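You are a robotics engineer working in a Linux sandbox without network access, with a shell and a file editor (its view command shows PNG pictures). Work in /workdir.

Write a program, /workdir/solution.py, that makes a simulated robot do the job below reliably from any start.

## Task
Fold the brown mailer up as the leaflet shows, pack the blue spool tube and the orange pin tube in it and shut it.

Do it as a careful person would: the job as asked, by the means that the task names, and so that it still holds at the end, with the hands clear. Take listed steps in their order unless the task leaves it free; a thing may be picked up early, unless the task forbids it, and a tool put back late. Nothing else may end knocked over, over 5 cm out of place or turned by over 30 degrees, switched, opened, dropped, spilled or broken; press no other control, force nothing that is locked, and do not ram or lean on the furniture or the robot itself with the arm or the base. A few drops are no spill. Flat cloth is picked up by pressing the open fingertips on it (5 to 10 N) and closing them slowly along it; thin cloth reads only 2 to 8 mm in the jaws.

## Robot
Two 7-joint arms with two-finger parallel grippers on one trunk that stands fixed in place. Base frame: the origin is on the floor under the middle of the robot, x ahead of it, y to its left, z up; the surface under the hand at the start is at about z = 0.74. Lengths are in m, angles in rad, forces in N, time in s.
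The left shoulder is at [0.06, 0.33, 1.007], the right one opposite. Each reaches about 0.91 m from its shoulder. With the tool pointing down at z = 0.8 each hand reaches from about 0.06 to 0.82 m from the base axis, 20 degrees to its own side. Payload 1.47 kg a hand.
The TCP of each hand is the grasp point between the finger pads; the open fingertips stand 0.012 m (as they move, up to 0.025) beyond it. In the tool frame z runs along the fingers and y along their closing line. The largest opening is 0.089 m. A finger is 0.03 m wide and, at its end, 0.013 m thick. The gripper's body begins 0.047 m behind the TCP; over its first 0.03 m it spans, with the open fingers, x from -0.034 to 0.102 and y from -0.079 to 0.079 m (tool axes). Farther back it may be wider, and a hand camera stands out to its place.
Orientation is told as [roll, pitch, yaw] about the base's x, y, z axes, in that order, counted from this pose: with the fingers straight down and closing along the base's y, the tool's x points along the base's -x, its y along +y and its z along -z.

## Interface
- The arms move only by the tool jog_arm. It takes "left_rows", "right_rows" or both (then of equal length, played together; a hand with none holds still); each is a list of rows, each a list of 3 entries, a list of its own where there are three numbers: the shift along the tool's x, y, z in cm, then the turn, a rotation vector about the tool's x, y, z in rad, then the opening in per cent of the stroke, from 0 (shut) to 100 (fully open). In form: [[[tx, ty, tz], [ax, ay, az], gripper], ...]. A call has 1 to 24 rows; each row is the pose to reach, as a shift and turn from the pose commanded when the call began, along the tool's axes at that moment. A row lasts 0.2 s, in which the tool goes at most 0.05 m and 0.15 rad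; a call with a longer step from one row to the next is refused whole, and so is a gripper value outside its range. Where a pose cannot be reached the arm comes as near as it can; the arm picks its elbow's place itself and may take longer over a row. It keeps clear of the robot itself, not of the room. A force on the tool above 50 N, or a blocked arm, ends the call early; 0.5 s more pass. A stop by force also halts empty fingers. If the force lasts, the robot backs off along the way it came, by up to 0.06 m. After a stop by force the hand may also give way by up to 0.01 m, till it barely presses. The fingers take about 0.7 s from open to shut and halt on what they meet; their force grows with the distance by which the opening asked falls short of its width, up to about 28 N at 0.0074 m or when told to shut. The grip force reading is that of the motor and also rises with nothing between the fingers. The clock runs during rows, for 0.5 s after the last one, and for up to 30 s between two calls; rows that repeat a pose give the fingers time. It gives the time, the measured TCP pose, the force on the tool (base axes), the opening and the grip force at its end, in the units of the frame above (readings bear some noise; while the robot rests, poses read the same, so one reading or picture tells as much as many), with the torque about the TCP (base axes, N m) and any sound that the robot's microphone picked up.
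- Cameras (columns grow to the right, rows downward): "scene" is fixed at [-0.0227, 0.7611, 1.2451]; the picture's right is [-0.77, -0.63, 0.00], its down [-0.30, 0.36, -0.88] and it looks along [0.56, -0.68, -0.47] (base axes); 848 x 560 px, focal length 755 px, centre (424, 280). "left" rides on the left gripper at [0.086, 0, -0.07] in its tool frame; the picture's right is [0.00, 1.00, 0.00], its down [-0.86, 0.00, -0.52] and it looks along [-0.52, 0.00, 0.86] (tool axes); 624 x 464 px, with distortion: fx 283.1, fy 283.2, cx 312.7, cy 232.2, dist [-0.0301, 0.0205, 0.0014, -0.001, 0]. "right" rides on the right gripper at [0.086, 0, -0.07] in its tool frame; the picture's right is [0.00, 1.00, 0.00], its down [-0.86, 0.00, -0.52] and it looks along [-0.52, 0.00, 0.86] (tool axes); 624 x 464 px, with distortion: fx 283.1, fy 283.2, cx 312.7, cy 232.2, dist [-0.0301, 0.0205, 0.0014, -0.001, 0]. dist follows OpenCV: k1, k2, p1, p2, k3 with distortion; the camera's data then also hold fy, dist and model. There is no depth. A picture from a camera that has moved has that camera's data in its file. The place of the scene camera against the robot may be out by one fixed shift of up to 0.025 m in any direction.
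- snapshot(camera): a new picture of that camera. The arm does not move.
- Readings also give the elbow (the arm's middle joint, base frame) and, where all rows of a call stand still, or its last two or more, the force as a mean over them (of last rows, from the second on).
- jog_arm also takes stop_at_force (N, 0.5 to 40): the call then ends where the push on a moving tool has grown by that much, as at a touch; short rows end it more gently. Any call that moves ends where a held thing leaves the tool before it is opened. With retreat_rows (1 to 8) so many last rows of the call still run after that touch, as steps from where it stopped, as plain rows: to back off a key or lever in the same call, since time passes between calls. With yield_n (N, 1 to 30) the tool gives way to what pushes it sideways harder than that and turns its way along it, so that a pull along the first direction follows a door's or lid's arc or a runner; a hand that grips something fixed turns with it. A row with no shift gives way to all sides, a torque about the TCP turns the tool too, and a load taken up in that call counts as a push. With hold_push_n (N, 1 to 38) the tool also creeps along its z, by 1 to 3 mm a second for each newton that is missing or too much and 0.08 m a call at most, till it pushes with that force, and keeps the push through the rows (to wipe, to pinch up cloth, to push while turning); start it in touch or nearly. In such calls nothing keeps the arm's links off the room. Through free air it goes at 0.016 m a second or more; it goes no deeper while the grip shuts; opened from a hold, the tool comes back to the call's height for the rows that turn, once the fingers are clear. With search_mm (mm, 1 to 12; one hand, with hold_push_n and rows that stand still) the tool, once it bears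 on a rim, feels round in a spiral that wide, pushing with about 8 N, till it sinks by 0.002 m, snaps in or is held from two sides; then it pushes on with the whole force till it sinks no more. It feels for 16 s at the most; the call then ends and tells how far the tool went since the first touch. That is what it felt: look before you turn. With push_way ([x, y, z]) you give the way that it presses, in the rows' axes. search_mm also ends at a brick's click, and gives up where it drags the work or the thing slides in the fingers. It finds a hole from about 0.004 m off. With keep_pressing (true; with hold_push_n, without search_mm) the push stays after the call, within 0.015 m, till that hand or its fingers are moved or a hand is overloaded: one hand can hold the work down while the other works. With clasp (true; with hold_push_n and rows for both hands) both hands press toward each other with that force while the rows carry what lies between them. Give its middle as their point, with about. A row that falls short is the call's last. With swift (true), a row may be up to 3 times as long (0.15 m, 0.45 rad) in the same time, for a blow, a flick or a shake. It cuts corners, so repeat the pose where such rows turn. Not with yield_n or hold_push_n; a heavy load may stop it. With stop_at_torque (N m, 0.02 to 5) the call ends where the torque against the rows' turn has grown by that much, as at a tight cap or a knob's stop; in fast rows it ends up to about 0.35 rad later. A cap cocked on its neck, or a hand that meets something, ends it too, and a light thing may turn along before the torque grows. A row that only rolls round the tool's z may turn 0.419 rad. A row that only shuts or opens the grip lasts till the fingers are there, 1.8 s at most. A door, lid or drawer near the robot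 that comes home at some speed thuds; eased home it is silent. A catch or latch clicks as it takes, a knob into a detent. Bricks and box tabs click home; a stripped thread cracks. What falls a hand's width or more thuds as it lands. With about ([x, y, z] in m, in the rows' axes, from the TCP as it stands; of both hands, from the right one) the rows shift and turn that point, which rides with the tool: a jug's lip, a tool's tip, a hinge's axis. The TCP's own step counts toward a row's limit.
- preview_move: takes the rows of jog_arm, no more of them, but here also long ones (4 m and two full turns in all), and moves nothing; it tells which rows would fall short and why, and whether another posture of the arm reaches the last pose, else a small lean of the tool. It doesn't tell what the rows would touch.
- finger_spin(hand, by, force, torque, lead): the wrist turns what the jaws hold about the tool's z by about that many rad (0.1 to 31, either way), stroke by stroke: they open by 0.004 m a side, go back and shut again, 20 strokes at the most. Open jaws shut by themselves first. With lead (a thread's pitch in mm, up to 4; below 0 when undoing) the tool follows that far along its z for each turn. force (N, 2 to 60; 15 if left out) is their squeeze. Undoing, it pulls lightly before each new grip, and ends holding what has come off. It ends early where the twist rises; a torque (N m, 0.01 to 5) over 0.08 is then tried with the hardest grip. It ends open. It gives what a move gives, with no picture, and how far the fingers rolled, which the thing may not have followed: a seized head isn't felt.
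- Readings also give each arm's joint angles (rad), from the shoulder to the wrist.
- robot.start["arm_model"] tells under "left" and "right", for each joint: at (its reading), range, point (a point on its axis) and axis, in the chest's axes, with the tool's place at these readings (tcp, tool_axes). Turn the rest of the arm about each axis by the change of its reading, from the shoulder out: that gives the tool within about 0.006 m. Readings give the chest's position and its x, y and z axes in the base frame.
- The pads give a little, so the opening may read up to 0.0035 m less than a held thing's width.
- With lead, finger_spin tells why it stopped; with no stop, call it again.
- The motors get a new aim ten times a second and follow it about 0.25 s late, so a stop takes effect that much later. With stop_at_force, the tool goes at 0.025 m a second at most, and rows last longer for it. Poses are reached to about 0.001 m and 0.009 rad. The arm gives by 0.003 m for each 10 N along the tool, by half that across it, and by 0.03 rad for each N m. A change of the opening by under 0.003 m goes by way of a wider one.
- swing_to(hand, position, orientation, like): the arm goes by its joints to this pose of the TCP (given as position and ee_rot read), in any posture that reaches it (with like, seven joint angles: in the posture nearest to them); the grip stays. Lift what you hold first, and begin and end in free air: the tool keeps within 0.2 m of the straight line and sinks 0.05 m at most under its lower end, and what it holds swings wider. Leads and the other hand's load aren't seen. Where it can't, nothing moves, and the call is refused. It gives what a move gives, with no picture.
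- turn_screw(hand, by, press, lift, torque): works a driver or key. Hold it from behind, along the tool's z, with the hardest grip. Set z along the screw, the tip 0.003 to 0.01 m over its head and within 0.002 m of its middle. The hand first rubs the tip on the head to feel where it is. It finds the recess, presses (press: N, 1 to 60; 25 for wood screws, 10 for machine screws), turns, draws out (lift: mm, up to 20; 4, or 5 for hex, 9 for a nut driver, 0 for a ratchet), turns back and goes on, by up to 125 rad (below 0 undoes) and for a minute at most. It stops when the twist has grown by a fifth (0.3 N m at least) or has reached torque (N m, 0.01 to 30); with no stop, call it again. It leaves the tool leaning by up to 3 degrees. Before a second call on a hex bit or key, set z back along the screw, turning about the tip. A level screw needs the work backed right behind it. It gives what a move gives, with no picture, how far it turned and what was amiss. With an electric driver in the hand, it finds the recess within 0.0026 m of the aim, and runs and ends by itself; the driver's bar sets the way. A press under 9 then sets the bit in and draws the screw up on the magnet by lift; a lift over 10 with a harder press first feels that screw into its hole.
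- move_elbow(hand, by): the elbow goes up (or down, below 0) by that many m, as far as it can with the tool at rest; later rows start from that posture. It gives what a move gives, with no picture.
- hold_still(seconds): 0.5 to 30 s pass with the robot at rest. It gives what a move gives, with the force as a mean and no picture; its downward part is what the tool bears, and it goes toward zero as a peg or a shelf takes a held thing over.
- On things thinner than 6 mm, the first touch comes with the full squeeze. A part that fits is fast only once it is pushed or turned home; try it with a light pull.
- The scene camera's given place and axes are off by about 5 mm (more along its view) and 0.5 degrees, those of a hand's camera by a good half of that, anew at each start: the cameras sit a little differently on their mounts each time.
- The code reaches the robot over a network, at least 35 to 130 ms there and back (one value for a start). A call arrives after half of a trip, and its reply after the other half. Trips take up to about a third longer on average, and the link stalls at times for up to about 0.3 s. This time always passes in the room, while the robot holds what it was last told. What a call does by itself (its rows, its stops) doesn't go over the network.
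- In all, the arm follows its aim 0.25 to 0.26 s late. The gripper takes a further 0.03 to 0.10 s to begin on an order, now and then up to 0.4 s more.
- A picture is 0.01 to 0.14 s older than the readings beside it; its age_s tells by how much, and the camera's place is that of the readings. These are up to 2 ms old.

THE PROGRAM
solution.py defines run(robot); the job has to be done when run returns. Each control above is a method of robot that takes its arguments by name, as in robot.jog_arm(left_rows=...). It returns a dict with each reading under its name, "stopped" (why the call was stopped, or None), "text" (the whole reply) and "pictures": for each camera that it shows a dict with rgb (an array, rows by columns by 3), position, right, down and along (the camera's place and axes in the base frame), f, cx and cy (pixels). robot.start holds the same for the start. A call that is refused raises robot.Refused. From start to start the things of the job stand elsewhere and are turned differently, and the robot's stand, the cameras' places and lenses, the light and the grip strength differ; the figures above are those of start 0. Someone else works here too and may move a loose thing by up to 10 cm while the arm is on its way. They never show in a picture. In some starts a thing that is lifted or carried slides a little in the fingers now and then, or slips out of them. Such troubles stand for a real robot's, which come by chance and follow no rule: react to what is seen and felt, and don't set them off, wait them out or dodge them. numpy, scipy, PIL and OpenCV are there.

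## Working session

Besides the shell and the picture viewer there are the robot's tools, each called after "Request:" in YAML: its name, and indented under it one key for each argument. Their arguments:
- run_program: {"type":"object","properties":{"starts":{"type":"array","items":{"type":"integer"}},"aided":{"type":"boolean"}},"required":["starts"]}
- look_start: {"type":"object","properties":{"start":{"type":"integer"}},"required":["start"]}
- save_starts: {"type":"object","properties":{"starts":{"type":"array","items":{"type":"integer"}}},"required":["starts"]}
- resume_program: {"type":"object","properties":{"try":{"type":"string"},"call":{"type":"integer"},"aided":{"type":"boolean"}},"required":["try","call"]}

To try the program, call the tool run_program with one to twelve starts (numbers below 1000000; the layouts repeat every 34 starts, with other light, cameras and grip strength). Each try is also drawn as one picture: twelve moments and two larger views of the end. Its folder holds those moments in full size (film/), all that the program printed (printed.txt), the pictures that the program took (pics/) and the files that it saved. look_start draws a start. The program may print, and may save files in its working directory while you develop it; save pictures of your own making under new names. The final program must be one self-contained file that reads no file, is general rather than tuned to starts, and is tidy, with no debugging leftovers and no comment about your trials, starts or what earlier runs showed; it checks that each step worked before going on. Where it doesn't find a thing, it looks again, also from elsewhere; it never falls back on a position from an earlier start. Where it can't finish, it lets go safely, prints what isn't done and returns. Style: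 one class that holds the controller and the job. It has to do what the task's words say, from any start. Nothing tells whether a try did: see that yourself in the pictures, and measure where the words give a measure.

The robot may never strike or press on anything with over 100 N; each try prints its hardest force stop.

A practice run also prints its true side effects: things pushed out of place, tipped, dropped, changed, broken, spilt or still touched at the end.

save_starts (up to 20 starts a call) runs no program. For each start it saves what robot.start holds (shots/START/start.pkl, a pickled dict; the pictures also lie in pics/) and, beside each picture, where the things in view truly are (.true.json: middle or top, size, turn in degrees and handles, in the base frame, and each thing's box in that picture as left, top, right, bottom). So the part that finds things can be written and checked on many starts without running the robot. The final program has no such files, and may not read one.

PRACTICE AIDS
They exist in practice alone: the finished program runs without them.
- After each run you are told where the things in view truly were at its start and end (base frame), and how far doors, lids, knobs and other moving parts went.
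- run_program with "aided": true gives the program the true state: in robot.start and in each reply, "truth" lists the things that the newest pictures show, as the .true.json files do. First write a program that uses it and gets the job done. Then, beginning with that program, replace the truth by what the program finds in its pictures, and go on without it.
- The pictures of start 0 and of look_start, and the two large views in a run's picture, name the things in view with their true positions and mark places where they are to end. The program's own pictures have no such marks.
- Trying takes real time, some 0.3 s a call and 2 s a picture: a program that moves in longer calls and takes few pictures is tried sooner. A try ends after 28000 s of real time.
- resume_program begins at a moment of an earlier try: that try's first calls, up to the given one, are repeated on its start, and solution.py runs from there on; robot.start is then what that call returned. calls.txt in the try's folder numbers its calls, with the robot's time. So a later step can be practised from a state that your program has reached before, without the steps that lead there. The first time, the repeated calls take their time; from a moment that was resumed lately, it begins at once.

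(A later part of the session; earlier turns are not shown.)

View /workdir/view/m.png

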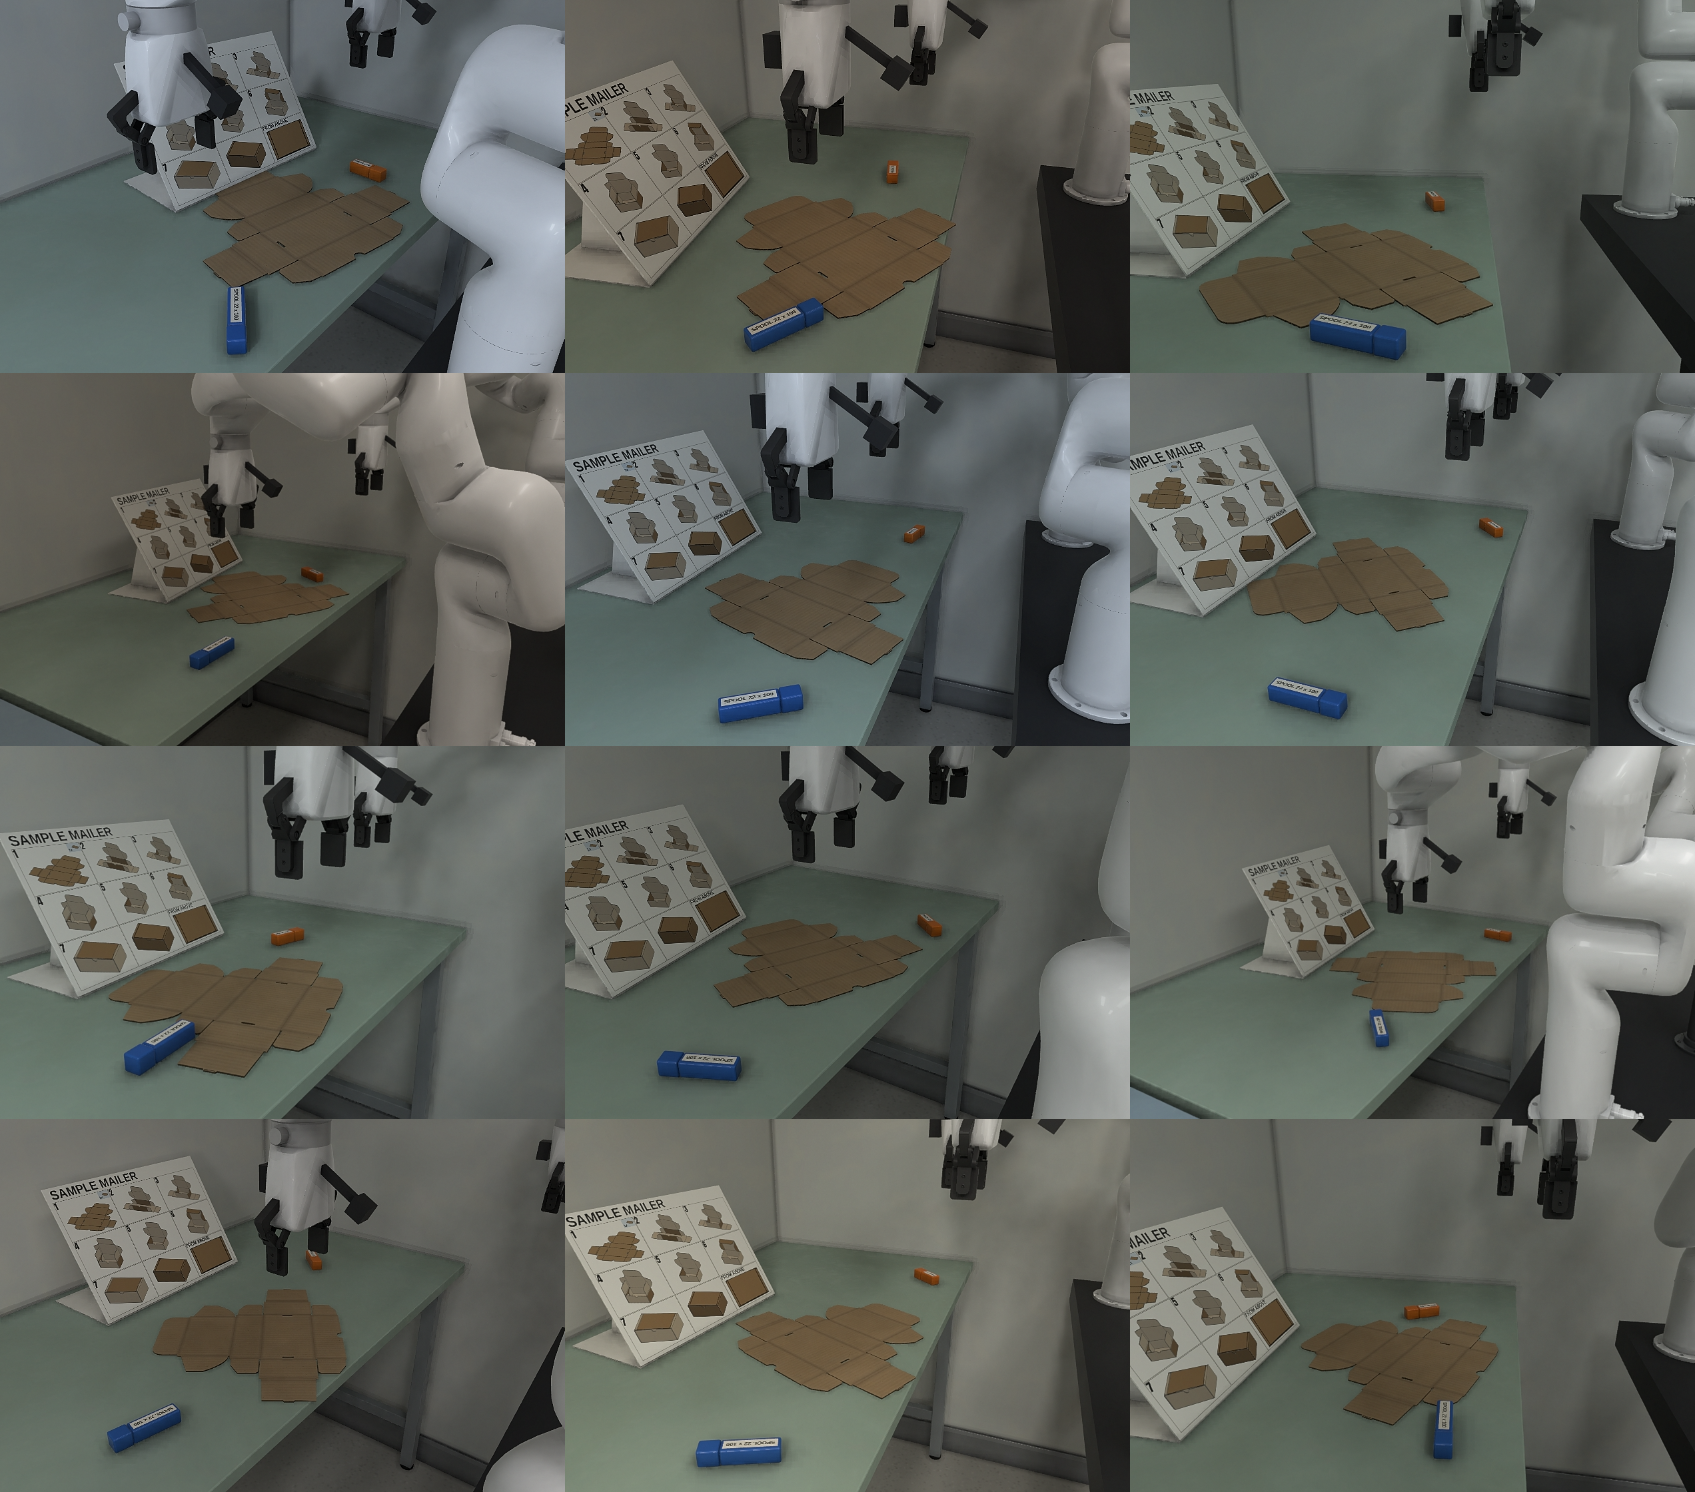

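```bash
cd /workdir; python3 -c "
import json,pickle
for i in range(34):
    for c in ['scene','right','left']:
        d=json.load(open(f'shots/{i}/pics/000_{c}.true.json'))
        for x in d['things']:
            if x['name']=='leaflet': print(i,c,x)
"
python3 - <<'E'
import json,numpy as np
# panel geometry in mailer frame
from collections import defaultdict
D=defaultdict(list)
for i in range(34):
    T={}
    for c in ['scene','right','left']:
        d=json.load(open(f'/workdir/shots/{i}/pics/000_{c}.true.json'))
        for x in d['things']: T[x['name']]=x
    m=T['brown mailer']; a=np.radians(m['yaw']); R=np.array([[np.cos(a),np.sin(a),0],[-np.sin(a),np.cos(a),0],[0,0,1]])
    c=np.array(m['centre'])
    for n,x in T.items():
        if 'pivot' in x:
            D[n].append(np.r_[R@(np.array(x['centre'])-c),R@(np.array(x['pivot'])-c),R@np.array(x['axis']), R@(np.array(x['handles'][0])-c) if 'handles' in x else [0,0,0],x['shut_open']])
        if 'inside' in n: D[n].append(np.r_[R@(np.array(x['top'])-c),np.zeros(11)])
np.set_printoptions(precision=4,suppress=True,linewidth=200)
for n,v in D.items(): print(f'{n:32s}',np.mean(v,0))
E
cat > solution.py <<'E'
import numpy as np
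from scipy.spatial.transform import Rotation as Rot
R0=np.diag([-1.,1.,-1.])
def rot(rpy): return Rot.from_euler('xyz',rpy).as_matrix()@R0
def run(robot):
    st=robot.start
    def go(h,p,rpy,g=100):
        nonlocal st
        p0=np.array(st[h+'_position']);Ra=rot(st[h+'_ee_rot']);Rb=rot(rpy)
        d=Ra.T@(np.array(p)-p0);w=Rot.from_matrix(Ra.T@Rb).as_rotvec()
        n=int(max(np.linalg.norm(d)/0.045,np.linalg.norm(w)/0.14))+1
        rows=[[list(d*100*k/n),list(w*k/n),g] for k in range(1,n+1)]
        st=robot.jog_arm(**{h+'_rows':rows})
        print(st['text']); print(st.keys(), st['pictures'].keys())
    go('left',[0.40,0.45,1.05],[0,0,0])
    go('right',[0.53,0.10,1.02],[0,-0.5,0])
    robot.snapshot(camera='right')
    go('right',[0.62,0.10,0.97],[0,-0.6,0])
    robot.snapshot(camera='right')
    go('right',[0.62,0.10,0.87],[0,-0.6,0])
    robot.snapshot(camera='right')
    go('right',[0.45,0.12,0.95],[0,0.45,0],0)
    robot.snapshot(camera='right')
    robot.snapshot(camera='scene')
E
```

```text
22 scene {'name': 'leaflet', 'centre': [0.782, 0.045, 0.873], 'size': [0.42, 0.193, 0.265], 'yaw': -101.0, 'tilt': 0, 'foot_top_z': [0.74, 1.005], 'box': [0, 72, 299, 386]}
22 right {'name': 'leaflet', 'centre': [0.782, 0.045, 0.873], 'size': [0.42, 0.193, 0.265], 'yaw': -101.0, 'tilt': 0, 'foot_top_z': [0.74, 1.005], 'box': [183, 256, 509, 441]}
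22 left {'name': 'leaflet', 'centre': [0.782, 0.045, 0.873], 'size': [0.42, 0.193, 0.265], 'yaw': -101.0, 'tilt': 0, 'foot_top_z': [0.74, 1.005], 'box': [2, 282, 314, 465]}
brown mailer inside              [-0.      0.0041  0.0019  0.      0.      0.      0.      0.      0.      0.      0.      0.      0.      0.    ]
brown mailer left inner wall     [-0.1828 -0.0002  0.     -0.154  -0.0001  0.     -0.0017  1.0004  0.     -0.2042 -0.0003  0.     90.      0.    ]
brown mailer left wall top       [-0.1508 -0.0002  0.     -0.1473 -0.0002  0.     -0.0014  1.0003  0.      0.      0.      0.     90.      0.    ]
brown mailer right inner wall    [ 0.1828  0.0003  0.0001  0.154   0.0002  0.      0.0016 -1.0004  0.      0.2043  0.0003  0.0001 90.      0.    ]
brown mailer left outer wall     [-0.118  -0.0002  0.     -0.0883 -0.0001 -0.     -0.0014  1.0003  0.      0.      0.      0.     90.      0.    ]
brown mailer right wall top      [ 0.1508  0.0002  0.      0.1472  0.0003  0.      0.0016 -1.0003  0.      0.      0.      0.     90.      0.    ]
brown mailer right back ear      [ 0.1073  0.0797  0.      0.0849  0.0819 -0.      0.0008 -1.0006  0.      0.1243  0.0759  0.     90.      0.    ]
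brown mailer right outer wall    [ 0.118   0.0002  0.      0.0884  0.0002 -0.      0.0015 -1.0003  0.      0.      0.      0.     90.      0.    ]
brown mailer left front ear      [-0.1073 -0.0796  0.0001 -0.0848 -0.0818  0.     -0.0011  1.0004  0.     -0.1243 -0.0758  0.0001 90.      0.    ]
brown mailer left back ear       [-0.1076  0.0794  0.     -0.0851  0.0817  0.     -0.0025  1.0003  0.     -0.1245  0.0755  0.     90.      0.    ]
brown mailer right lid wing      [ 0.0985  0.1606  0.      0.077   0.1589  0.     -0.0005 -1.0003 -0.0007  0.1191  0.1708  0.     90.      0.    ]
brown mailer right front ear     [ 0.1075 -0.0794  0.0001  0.085  -0.0816  0.0001  0.0015 -1.0004  0.      0.1246 -0.0754  0.0001 90.      0.    ]
brown mailer back wall           [-0.0002  0.0813  0.     -0.0001  0.0516  0.      1.0001  0.0014  0.      0.      0.      0.     90.      0.    ]
brown mailer front wall          [ 0.0002 -0.0807  0.     -0.     -0.0515  0.     -1.0003 -0.0012  0.      0.      0.      0.     90.      0.    ]
brown mailer left lid wing       [-0.0988  0.1604  0.     -0.0773  0.1588  0.     -0.0023  0.9997  0.     -0.1193  0.1704  0.     90.      0.    ]
brown mailer tuck flap           [-0.0004  0.236   0.0003 -0.0005  0.2101  0.0001  1.0002 -0.0001 -0.0013 -0.0004  0.2542  0.0003 90.      0.    ]
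brown mailer lid                 [-0.0002  0.1606  0.0001 -0.0002  0.1106  0.      0.9996 -0.0001 -0.0009  0.      0.      0.     90.      0.    ]
```

Request:
run_program:
  starts: [0]

```text
start 0: the program ran to its end; ended at 8 s after 10 calls; force stops 0; side effects: none; picture: runs/003_start0/film.png
truly, at the start (base frame, m): brown mailer middle [0.44, 0.126, 0.742], turned -102.0 degrees; blue spool tube middle [0.382, 0.394, 0.753], turned 134.0 degrees; brown mailer inside top [0.444, 0.125, 0.743], turned -102.0 degrees; orange pin tube middle [0.481, -0.125, 0.753], turned 177.0 degrees; brown mailer left inner wall middle [0.478, 0.305, 0.742], turned to 0.1 degrees (shut 90.0, open 0.0); brown mailer left wall top middle [0.471, 0.273, 0.742], turned to -0.2 degrees (shut 90.0, open 0.0); brown mailer right inner wall middle [0.403, -0.053, 0.742], turned to 0.1 degrees (shut 90.0, open 0.0); brown mailer left outer wall middle [0.464, 0.241, 0.742], turned to -0.4 degrees (shut 90.0, open 0.0); brown mailer right wall top middle [0.409, -0.022, 0.742], turned to 0.1 degrees (shut 90.0, open 0.0); brown mailer right back ear middle [0.496, 0.004, 0.742], turned to 0.8 degrees (shut 90.0, open 0.0); brown mailer right outer wall middle [0.416, 0.01, 0.741], turned to 0.4 degrees (shut 90.0, open 0.0); brown mailer left front ear middle [0.384, 0.247, 0.742], turned to -0.0 degrees (shut 90.0, open 0.0); brown mailer left back ear middle [0.54, 0.215, 0.742], turned to -0.0 degrees (shut 90.0, open 0.0); brown mailer right lid wing middle [0.577, -0.004, 0.742], turned to 0.5 degrees (shut 90.0, open 0.0); brown mailer right front ear middle [0.34, 0.037, 0.742], turned to 0.6 degrees (shut 90.0, open 0.0); brown mailer back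 wall middle [0.52, 0.109, 0.742], turned to -0.0 degrees (shut 90.0, open 0.0)
truly, at the end (base frame, m): brown mailer middle [0.445, 0.125, 0.742], turned -102.0 degrees; blue spool tube middle [0.382, 0.394, 0.753], turned 134.0 degrees; brown mailer inside top [0.449, 0.124, 0.743], turned -102.0 degrees; orange pin tube middle [0.481, -0.125, 0.753], turned 177.0 degrees; brown mailer back wall middle [0.524, 0.108, 0.742], turned to -0.0 degrees (shut 90.0, open 0.0); brown mailer front wall middle [0.366, 0.141, 0.742], turned to 0.1 degrees (shut 90.0, open 0.0); brown mailer right outer wall middle [0.421, 0.009, 0.742], turned to 0.3 degrees (shut 90.0, open 0.0); brown mailer left outer wall middle [0.469, 0.24, 0.742], turned to -0.3 degrees (shut 90.0, open 0.0); brown mailer right back ear middle [0.501, 0.003, 0.742], turned to 0.7 degrees (shut 90.0, open 0.0); brown mailer left back ear middle [0.544, 0.214, 0.742], turned to -0.0 degrees (shut 90.0, open 0.0); brown mailer right front ear middle [0.345, 0.036, 0.742], turned to 0.6 degrees (shut 90.0, open 0.0); brown mailer left front ear middle [0.389, 0.246, 0.742], turned to -0.0 degrees (shut 90.0, open 0.0); brown mailer right wall top middle [0.414, -0.023, 0.742], turned to 0.0 degrees (shut 90.0, open 0.0); brown mailer lid middle [0.602, 0.092, 0.743], turned to 0.8 degrees (shut 90.0, open 0.0); brown mailer left wall top middle [0.475, 0.272, 0.742], turned to -0.0 degrees (shut 90.0, open 0.0); brown mailer right inner wall middle [0.408, -0.054, 0.742], turned to 0.1 degrees (shut 90.0, open 0.0)
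truly, parts that move: brown mailer left inner wall turns from 90 (shut) to 0 (open) degrees: 0.1 at the start, 0.1 to 0.1 on the way, 0.1 at the end; brown mailer left wall top turns from 90 (shut) to 0 (open) degrees: -0.2 at the start, -0.2 to -0 on the way, -0 at the end; brown mailer right inner wall turns from 90 (shut) to 0 (open) degrees: 0.1 at the start, 0.1 to 0.1 on the way, 0.1 at the end; brown mailer left outer wall turns from 90 (shut) to 0 (open) degrees: -0.4 at the start, -0.6 to -0.3 on the way, -0.3 at the end; brown mailer right wall top turns from 90 (shut) to 0 (open) degrees: 0.1 at the start, 0 to 0.1 on the way, 0 at the end; brown mailer right back ear turns from 90 (shut) to 0 (open) degrees: 0.8 at the start, 0.7 to 0.8 on the way, 0.7 at the end; brown mailer right outer wall turns from 90 (shut) to 0 (open) degrees: 0.4 at the start, 0.1 to 0.4 on the way, 0.3 at the end; brown mailer left front ear turns from 90 (shut) to 0 (open) degrees: -0 at the start, -0 to -0 on the way, -0 at the end
est axes', 'pictures']) dict_keys([])
t: 5.5
left_position: [0.4007, 0.45, 1.0489]
left_ee_rot: [0.0, 0.0, 0.0]
left_wrist_force: [0.6, 0.9, 0.2]
left_wrist_torque: [-0.02, -0.01, 0.0]
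left_finger_gap: 0.0888
left_grip_force: 0.1
left_joint angles: [-1.127, -0.517, 0.621, 2.189, 0.297, 1.395, 2.519]
left_elbow: [0.0424, 0.2178, 1.2835]
right_position: [0.6204, 0.099, 0.8706]
right_ee_rot: [0.003, -0.602, -0.004]
right_wrist_force: [-0.2, 0.2, -0.2]
right_wrist_torque: [-0.01, 0.02, 0.0]
right_finger_gap: 0.0888
right_grip_force: 0.1
right_joint angles: [0.688, 0.651, 0.044, 1.571, -0.792, 0.59, -1.824]
right_elbow: [0.2287, -0.1896, 1.2084]
right joints allow a turn about the tool's z of: [5.934, -1.396]
chest position: [0.0001, -0.0001, 1.0071]
chest axes: [[1.0, 0.0, 0.0], [0.0, 1.0, 0.0], [0.0, 0.0, 1.0]]
dict_keys(['stopped', 'text', 't', 'left_position', 'left_ee_rot', 'left_wrist_force', 'left_wrist_torque', 'left_finger_gap', 'left_grip_force', 'left_joint angles', 'left_elbow', 'right_position', 'right_ee_rot', 'right_wrist_force', 'right_wrist_torque', 'right_finger_gap', 'right_grip_force', 'right_joint angles', 'right_elbow', "right joints allow a turn about the tool's z of", 'chest position', 'chest axes', 'pictures']) dict_keys([])
t: 7.8
left_position: [0.4007, 0.4501, 1.0489]
left_ee_rot: [0.0, 0.0, 0.0]
left_wrist_force: [-0.6, 0.1, 0.8]
left_wrist_torque: [-0.03, -0.01, 0.0]
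left_finger_gap: 0.0888
left_grip_force: 0.0
left_joint angles: [-1.127, -0.518, 0.621, 2.189, 0.297, 1.395, 2.519]
left_elbow: [0.0424, 0.2178, 1.2835]
right_position: [0.4512, 0.1211, 0.9497]
right_ee_rot: [0.0, 0.44, 0.005]
right_wrist_force: [0.2, -0.4, 0.6]
right_wrist_torque: [-0.01, 0.04, -0.02]
right_finger_gap: 0.0001
right_grip_force: 21.7
right_joint angles: [0.508, 0.848, 0.463, 0.915, -0.01, 1.728, -2.269]
right_elbow: [0.2708, -0.1868, 1.1634]
right joints allow a turn about the tool's z of: [5.585, -0.873]
chest position: [0.0002, -0.0001, 1.0071]
chest axes: [[1.0, 0.0, -0.0001], [0.0, 1.0, 0.0], [0.0001, 0.0, 1.0]]
dict_keys(['stopped', 'text', 't', 'left_position', 'left_ee_rot', 'left_wrist_force', 'left_wrist_torque', 'left_finger_gap', 'left_grip_force', 'left_joint angles', 'left_elbow', 'right_position', 'right_ee_rot', 'right_wrist_force', 'right_wrist_torque', 'right_finger_gap', 'right_grip_force', 'right_joint angles', 'right_elbow', "right joints allow a turn about the tool's z of", 'chest position', 'chest axes', 'pictures']) dict_keys([])
```

```bash
cd /workdir; ls -R runs/003_start0; cat runs/003_start0/calls.txt; python3 -c "
import cv2,numpy as np,glob
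fs=sorted(glob.glob('runs/003_start0/pics/*right.png'))
print(fs)
ims=[cv2.resize(cv2.imread(f),None,fx=1.5,fy=1.5,interpolation=cv2.INTER_CUBIC) for f in fs[-4:]]
cv2.imwrite('view/m.png',np.vstack([np.hstack(ims[:2]),np.hstack(ims[2:4])]))
"
```

```text
runs/003_start0:
calls.txt
film
film.png
pics
printed.txt
solution.py

runs/003_start0/film:
00_0s.png
01_0s.png
02_6s.png
03_6s.png
04_6s.png
05_6s.png
06_8s.png
07_8s.png
08_8s.png
09_8s.png
10_8s.png
11_8s.png

runs/003_start0/pics:
000_left.json
000_left.png
000_right.json
000_right.png
000_scene.json
000_scene.png
003_right.json
003_right.png
005_right.json
005_right.png
008_right.json
008_right.png
010_right.json
010_right.png
011_scene.json
011_scene.png
1 1.2 s jog_arm
2 2.6 s jog_arm
3 2.8 s snapshot
4 4.1 s jog_arm
5 4.2 s snapshot
6 5.5 s jog_arm
7 5.6 s snapshot
8 7.8 s jog_arm
9 7.9 s snapshot
10 8.1 s snapshot
['runs/003_start0/pics/000_right.png', 'runs/003_start0/pics/003_right.png', 'runs/003_start0/pics/005_right.png', 'runs/003_start0/pics/008_right.png', 'runs/003_start0/pics/010_right.png']
```

View /workdir/view/m.png

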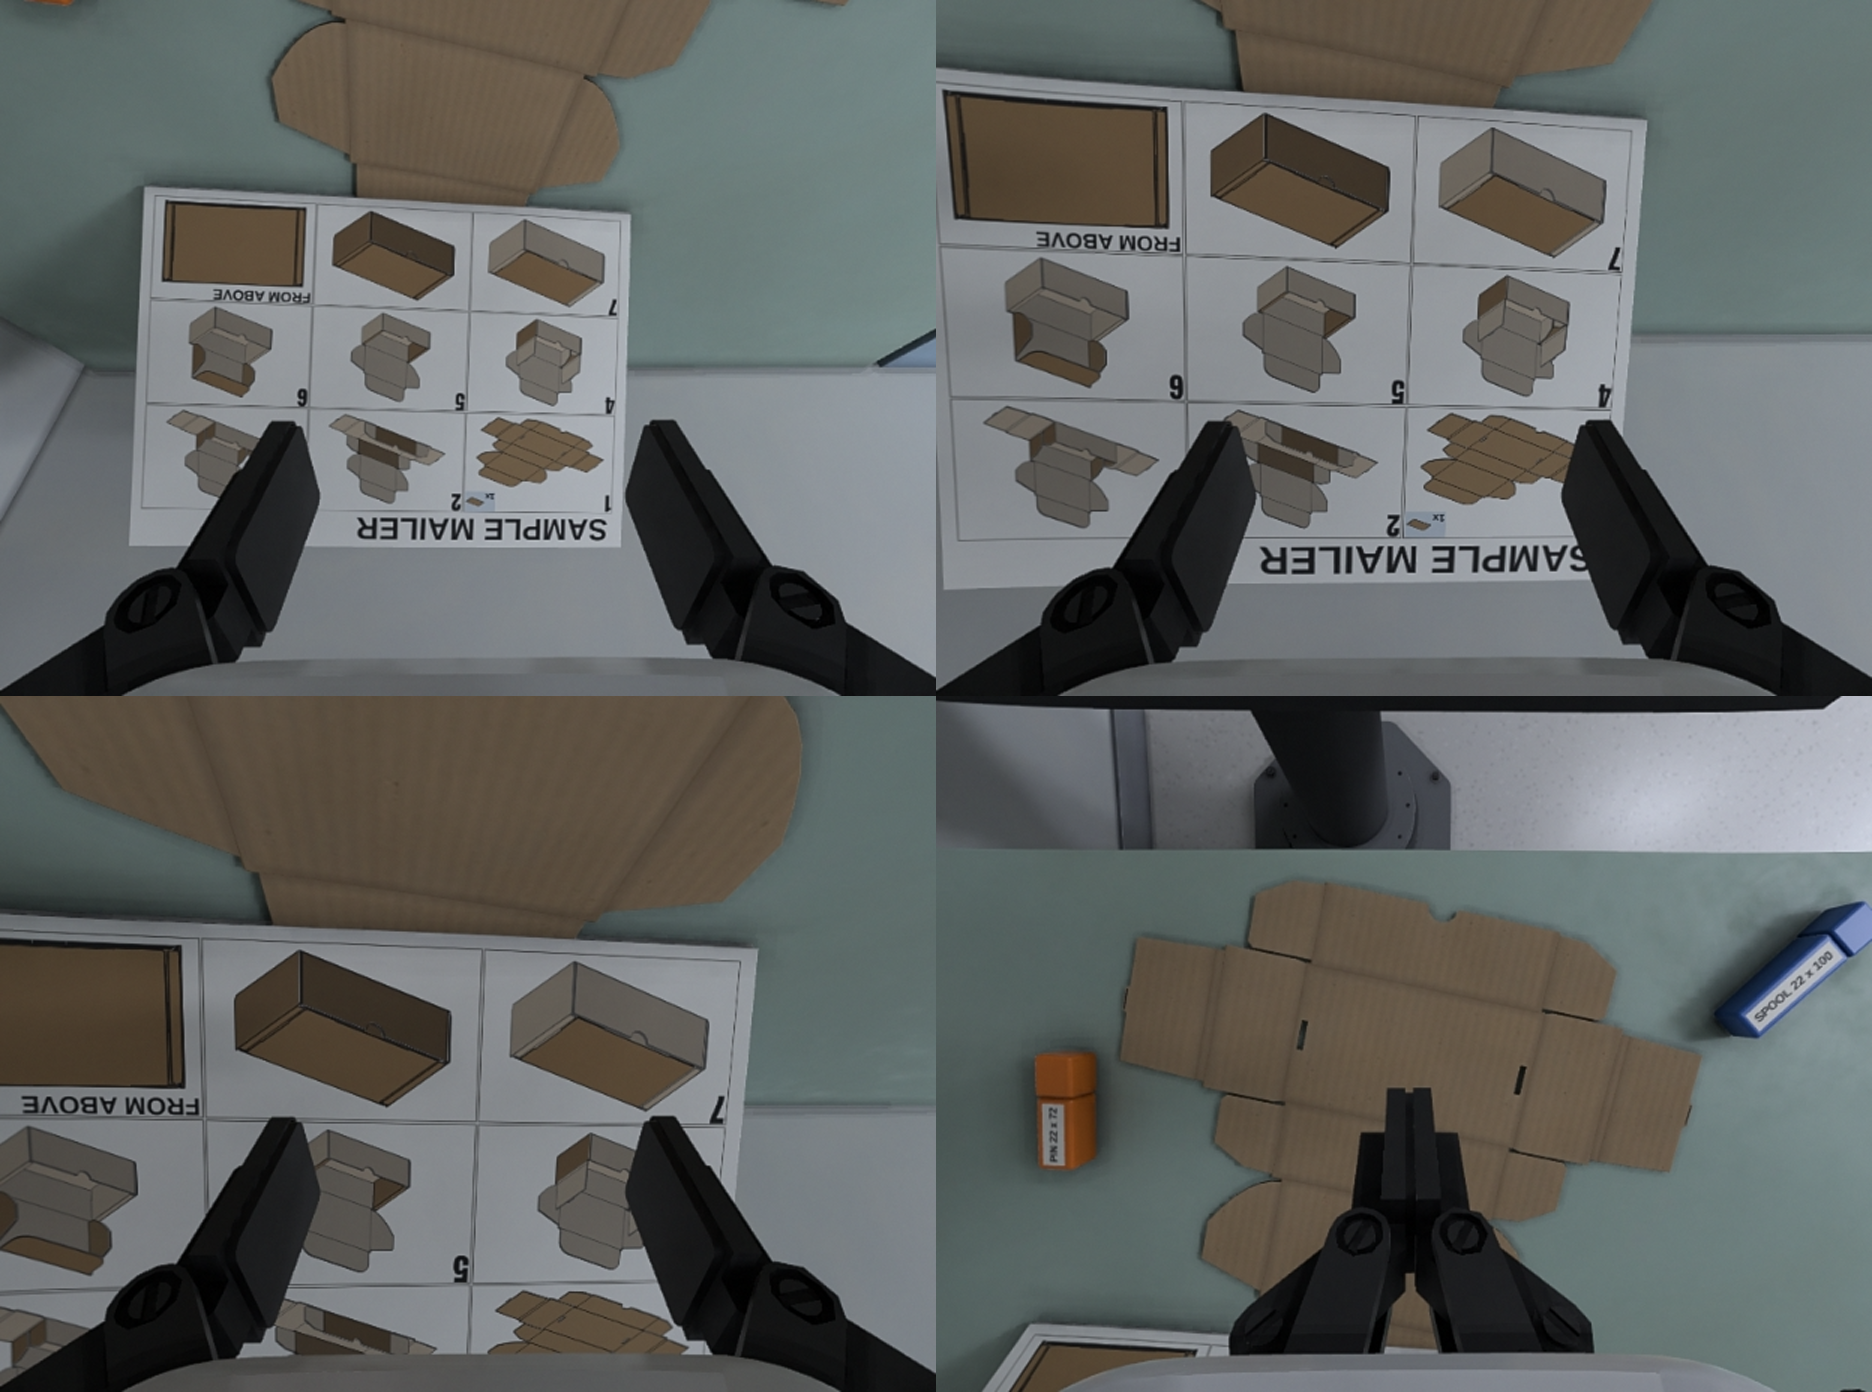

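```bash
cd /workdir; python3 -c "
import cv2,numpy as np,glob
a=cv2.imread('runs/003_start0/pics/005_right.png')[50:400,0:490][::-1,::-1]
cv2.imwrite('view/m.png',cv2.convertScaleAbs(cv2.resize(a,None,fx=3.4,fy=3.4,interpolation=cv2.INTER_CUBIC),alpha=1.5))
"
```

```text
(no output)
```

View /workdir/view/m.png

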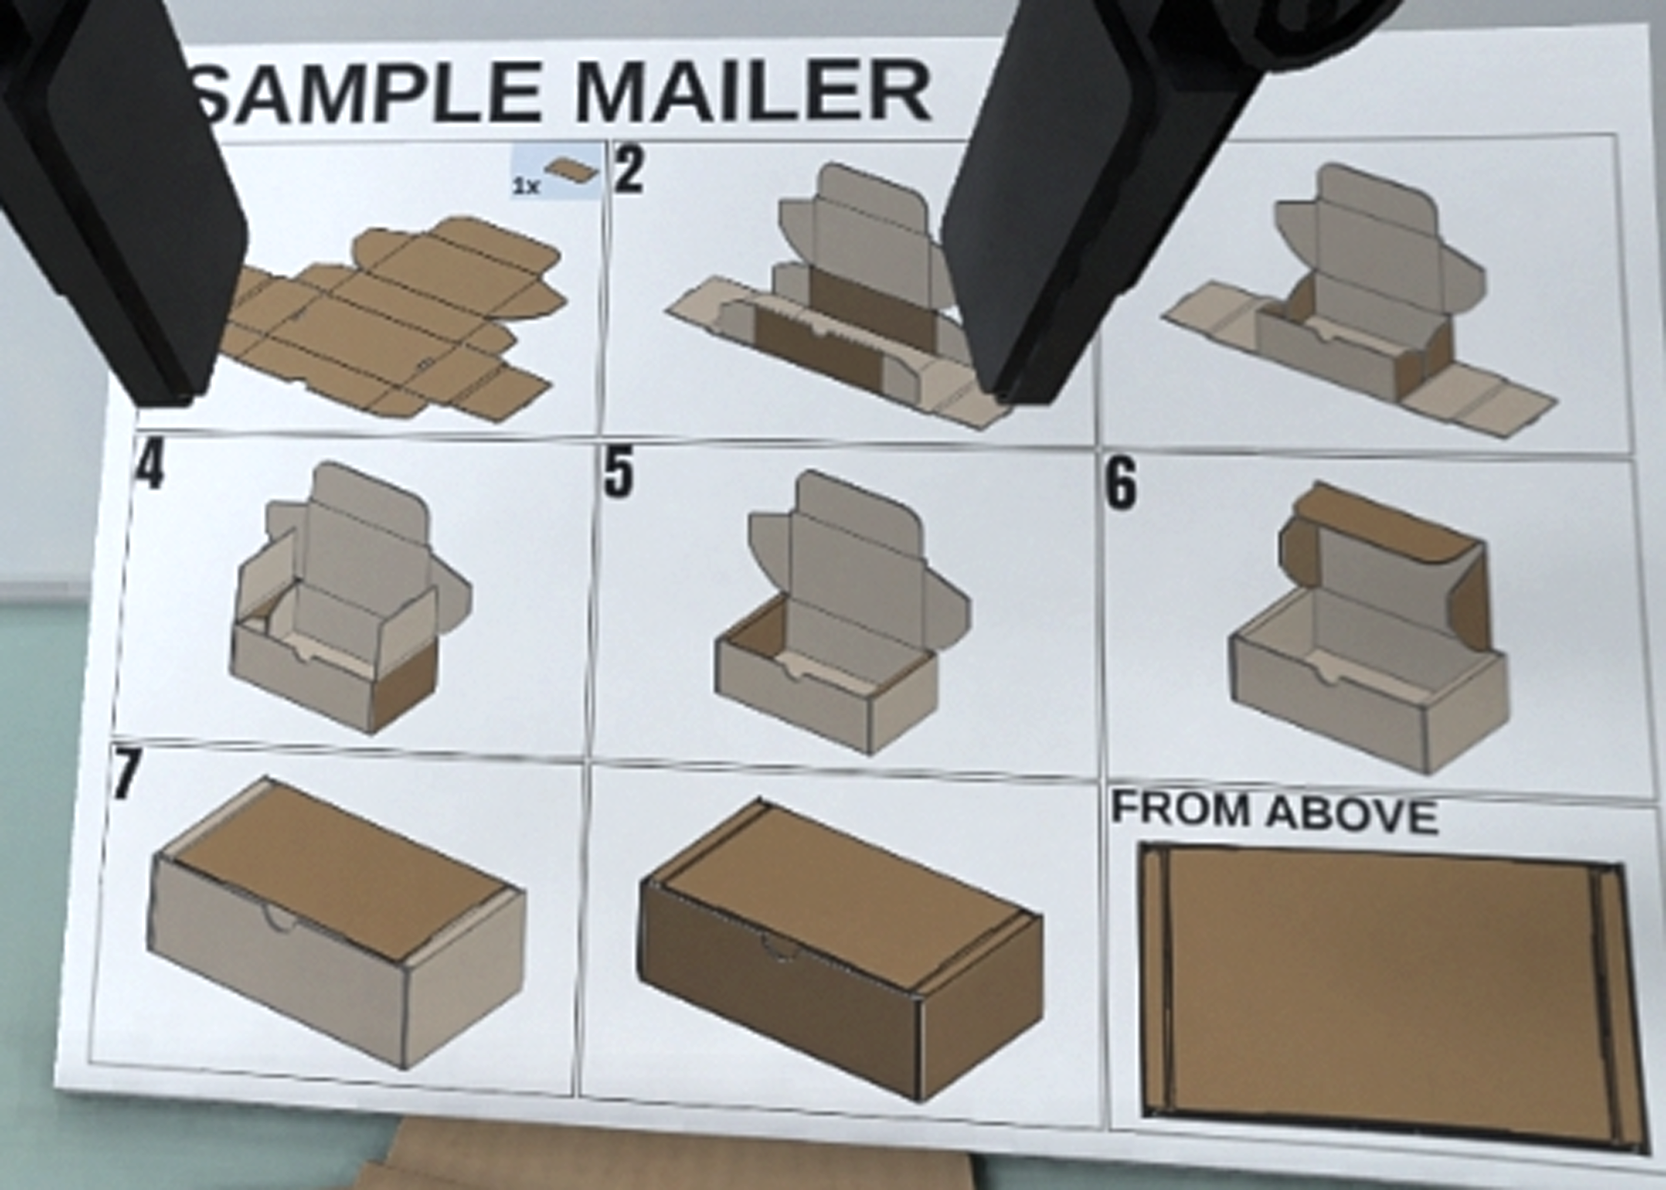

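View /workdir/runs/003_start0/film.png

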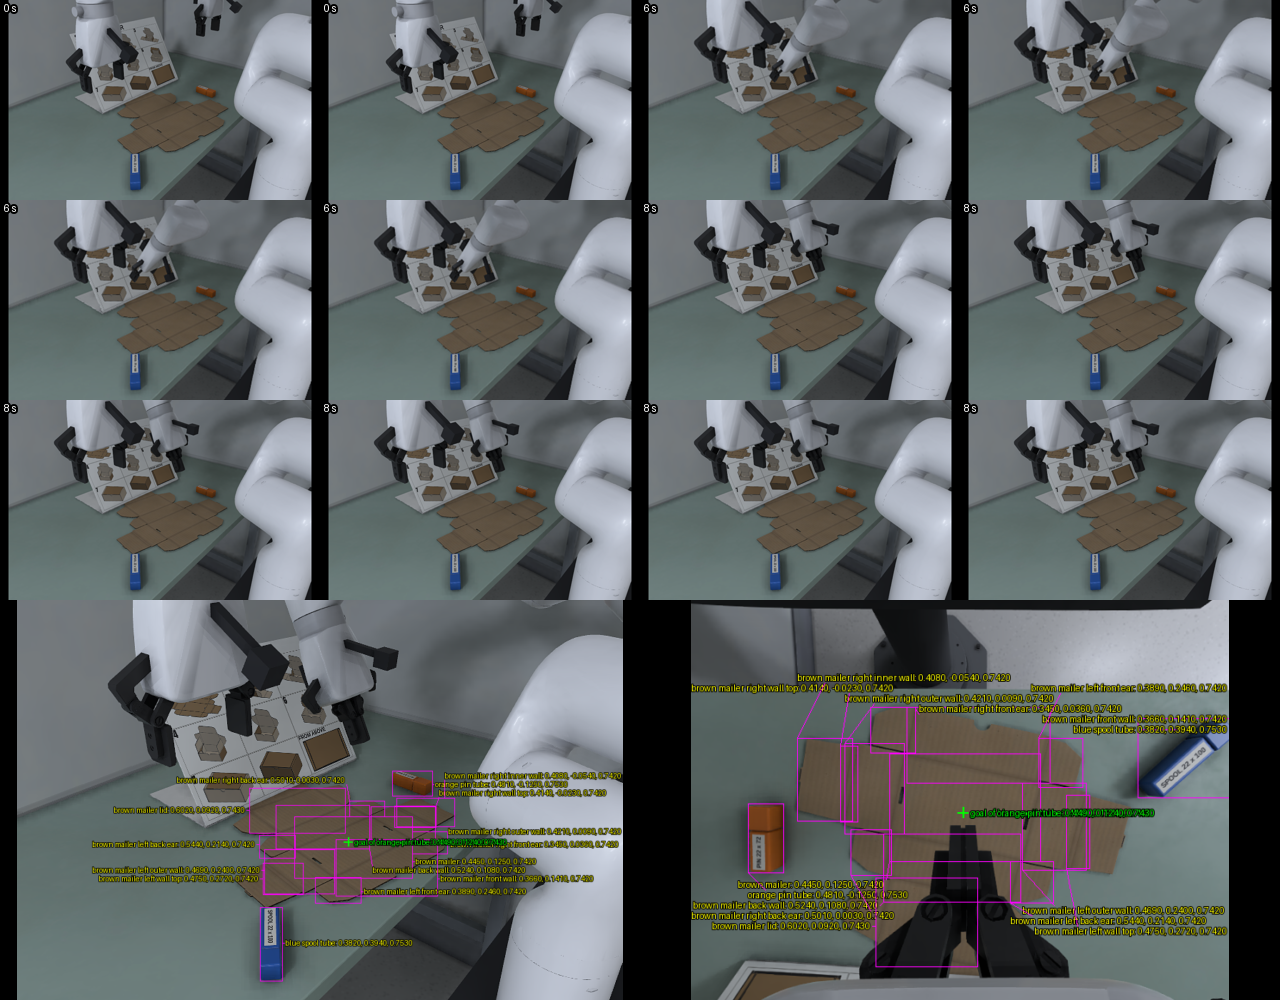

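```bash
cd /workdir; pip list 2>/dev/null | head -40; which gcc g++ cc clang; python3 --version; cat runs/003_start0/pics/010_right.json; echo; cat > rect.py <<'E'
import cv2,json,numpy as np
def load(f):
    c=json.load(open(f.replace('.png','.json'))); c['bgr']=cv2.imread(f); return c
def proj(c,P):
    P=np.asarray(P,float)-np.array(c['position'])
    z=P@np.array(c['along']);x=P@np.array(c['right'])/z;y=P@np.array(c['down'])/z
    if 'dist' in c:
        k1,k2,p1,p2,k3=c['dist'];r2=x*x+y*y;s=1+k1*r2+k2*r2*r2+k3*r2**3
        x,y=x*s+2*p1*x*y+p2*(r2+2*x*x),y*s+p1*(r2+2*y*y)+2*p2*x*y
    return np.stack([c['f']*x+c['cx'],c.get('fy',c['f'])*y+c['cy']],-1),z
def ortho(c,cen,yaw,xr,yr,z,res):
    xs=np.arange(xr[0],xr[1],res);ys=np.arange(yr[1],yr[0],-res)
    X,Y=np.meshgrid(xs,ys);a=np.radians(yaw)
    P=np.stack([cen[0]+X*np.cos(a)-Y*np.sin(a),cen[1]+X*np.sin(a)+Y*np.cos(a),X*0+z],-1)
    uv,d=proj(c,P);uv[d<0.01]=-10
    return cv2.remap(c['bgr'],uv[...,0].astype('f4'),uv[...,1].astype('f4'),cv2.INTER_CUBIC)
E
python3 - <<'E'
import sys; sys.path.insert(0,'/workdir')
from rect import *
c=load('/workdir/runs/003_start0/pics/010_right.png')
o=ortho(c,[0.445,0.125],-102,(-0.24,0.24),(-0.13,0.28),0.743,0.0003)
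c=load('/workdir/runs/003_start0/pics/003_right.png')
o2=ortho(c,[0.445,0.125],-102,(-0.24,0.24),(-0.13,0.28),0.743,0.0003)
k=int((0.28-0.10)/0.0003);o[:k]=o2[:k]
o=cv2.convertScaleAbs(o,alpha=1.6)
for x in np.arange(-0.22,0.23,0.02):
    u=int((x+0.24)/0.0003);cv2.line(o,(u,0),(u,o.shape[0]),(255,255,0),1) if abs(round(x*100))%10==0 else cv2.line(o,(u,0),(u,20),(255,255,0),1)
for y in np.arange(-0.12,0.28,0.02):
    v=int((0.28-y)/0.0003);cv2.line(o,(0,v),(o.shape[1],v),(255,255,0),1) if abs(round(y*100))%10==0 else cv2.line(o,(0,v),(20,v),(255,255,0),1)
cv2.imwrite('/workdir/view/m.png',o)
E
```

```text
Python 3.13.15
{"position": [0.4022, 0.1203, 1.049], "right": [-0.0038, 1.0, -0.0001], "down": [0.9951, 0.0038, 0.0993], "along": [0.0993, 0.0003, -0.9951], "f": 283.1, "cx": 312.7, "cy": 232.2, "fy": 283.2, "dist": [-0.0301, 0.0205, 0.0014, -0.001, 0], "model": "radial", "age_s": 0.05}which: no gcc in (/usr/local/sbin:/usr/local/bin:/usr/sbin:/usr/bin:/sbin:/bin)
which: no g++ in (/usr/local/sbin:/usr/local/bin:/usr/sbin:/usr/bin:/sbin:/bin)
which: no cc in (/usr/local/sbin:/usr/local/bin:/usr/sbin:/usr/bin:/sbin:/bin)
which: no clang in (/usr/local/sbin:/usr/local/bin:/usr/sbin:/usr/bin:/sbin:/bin)
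```

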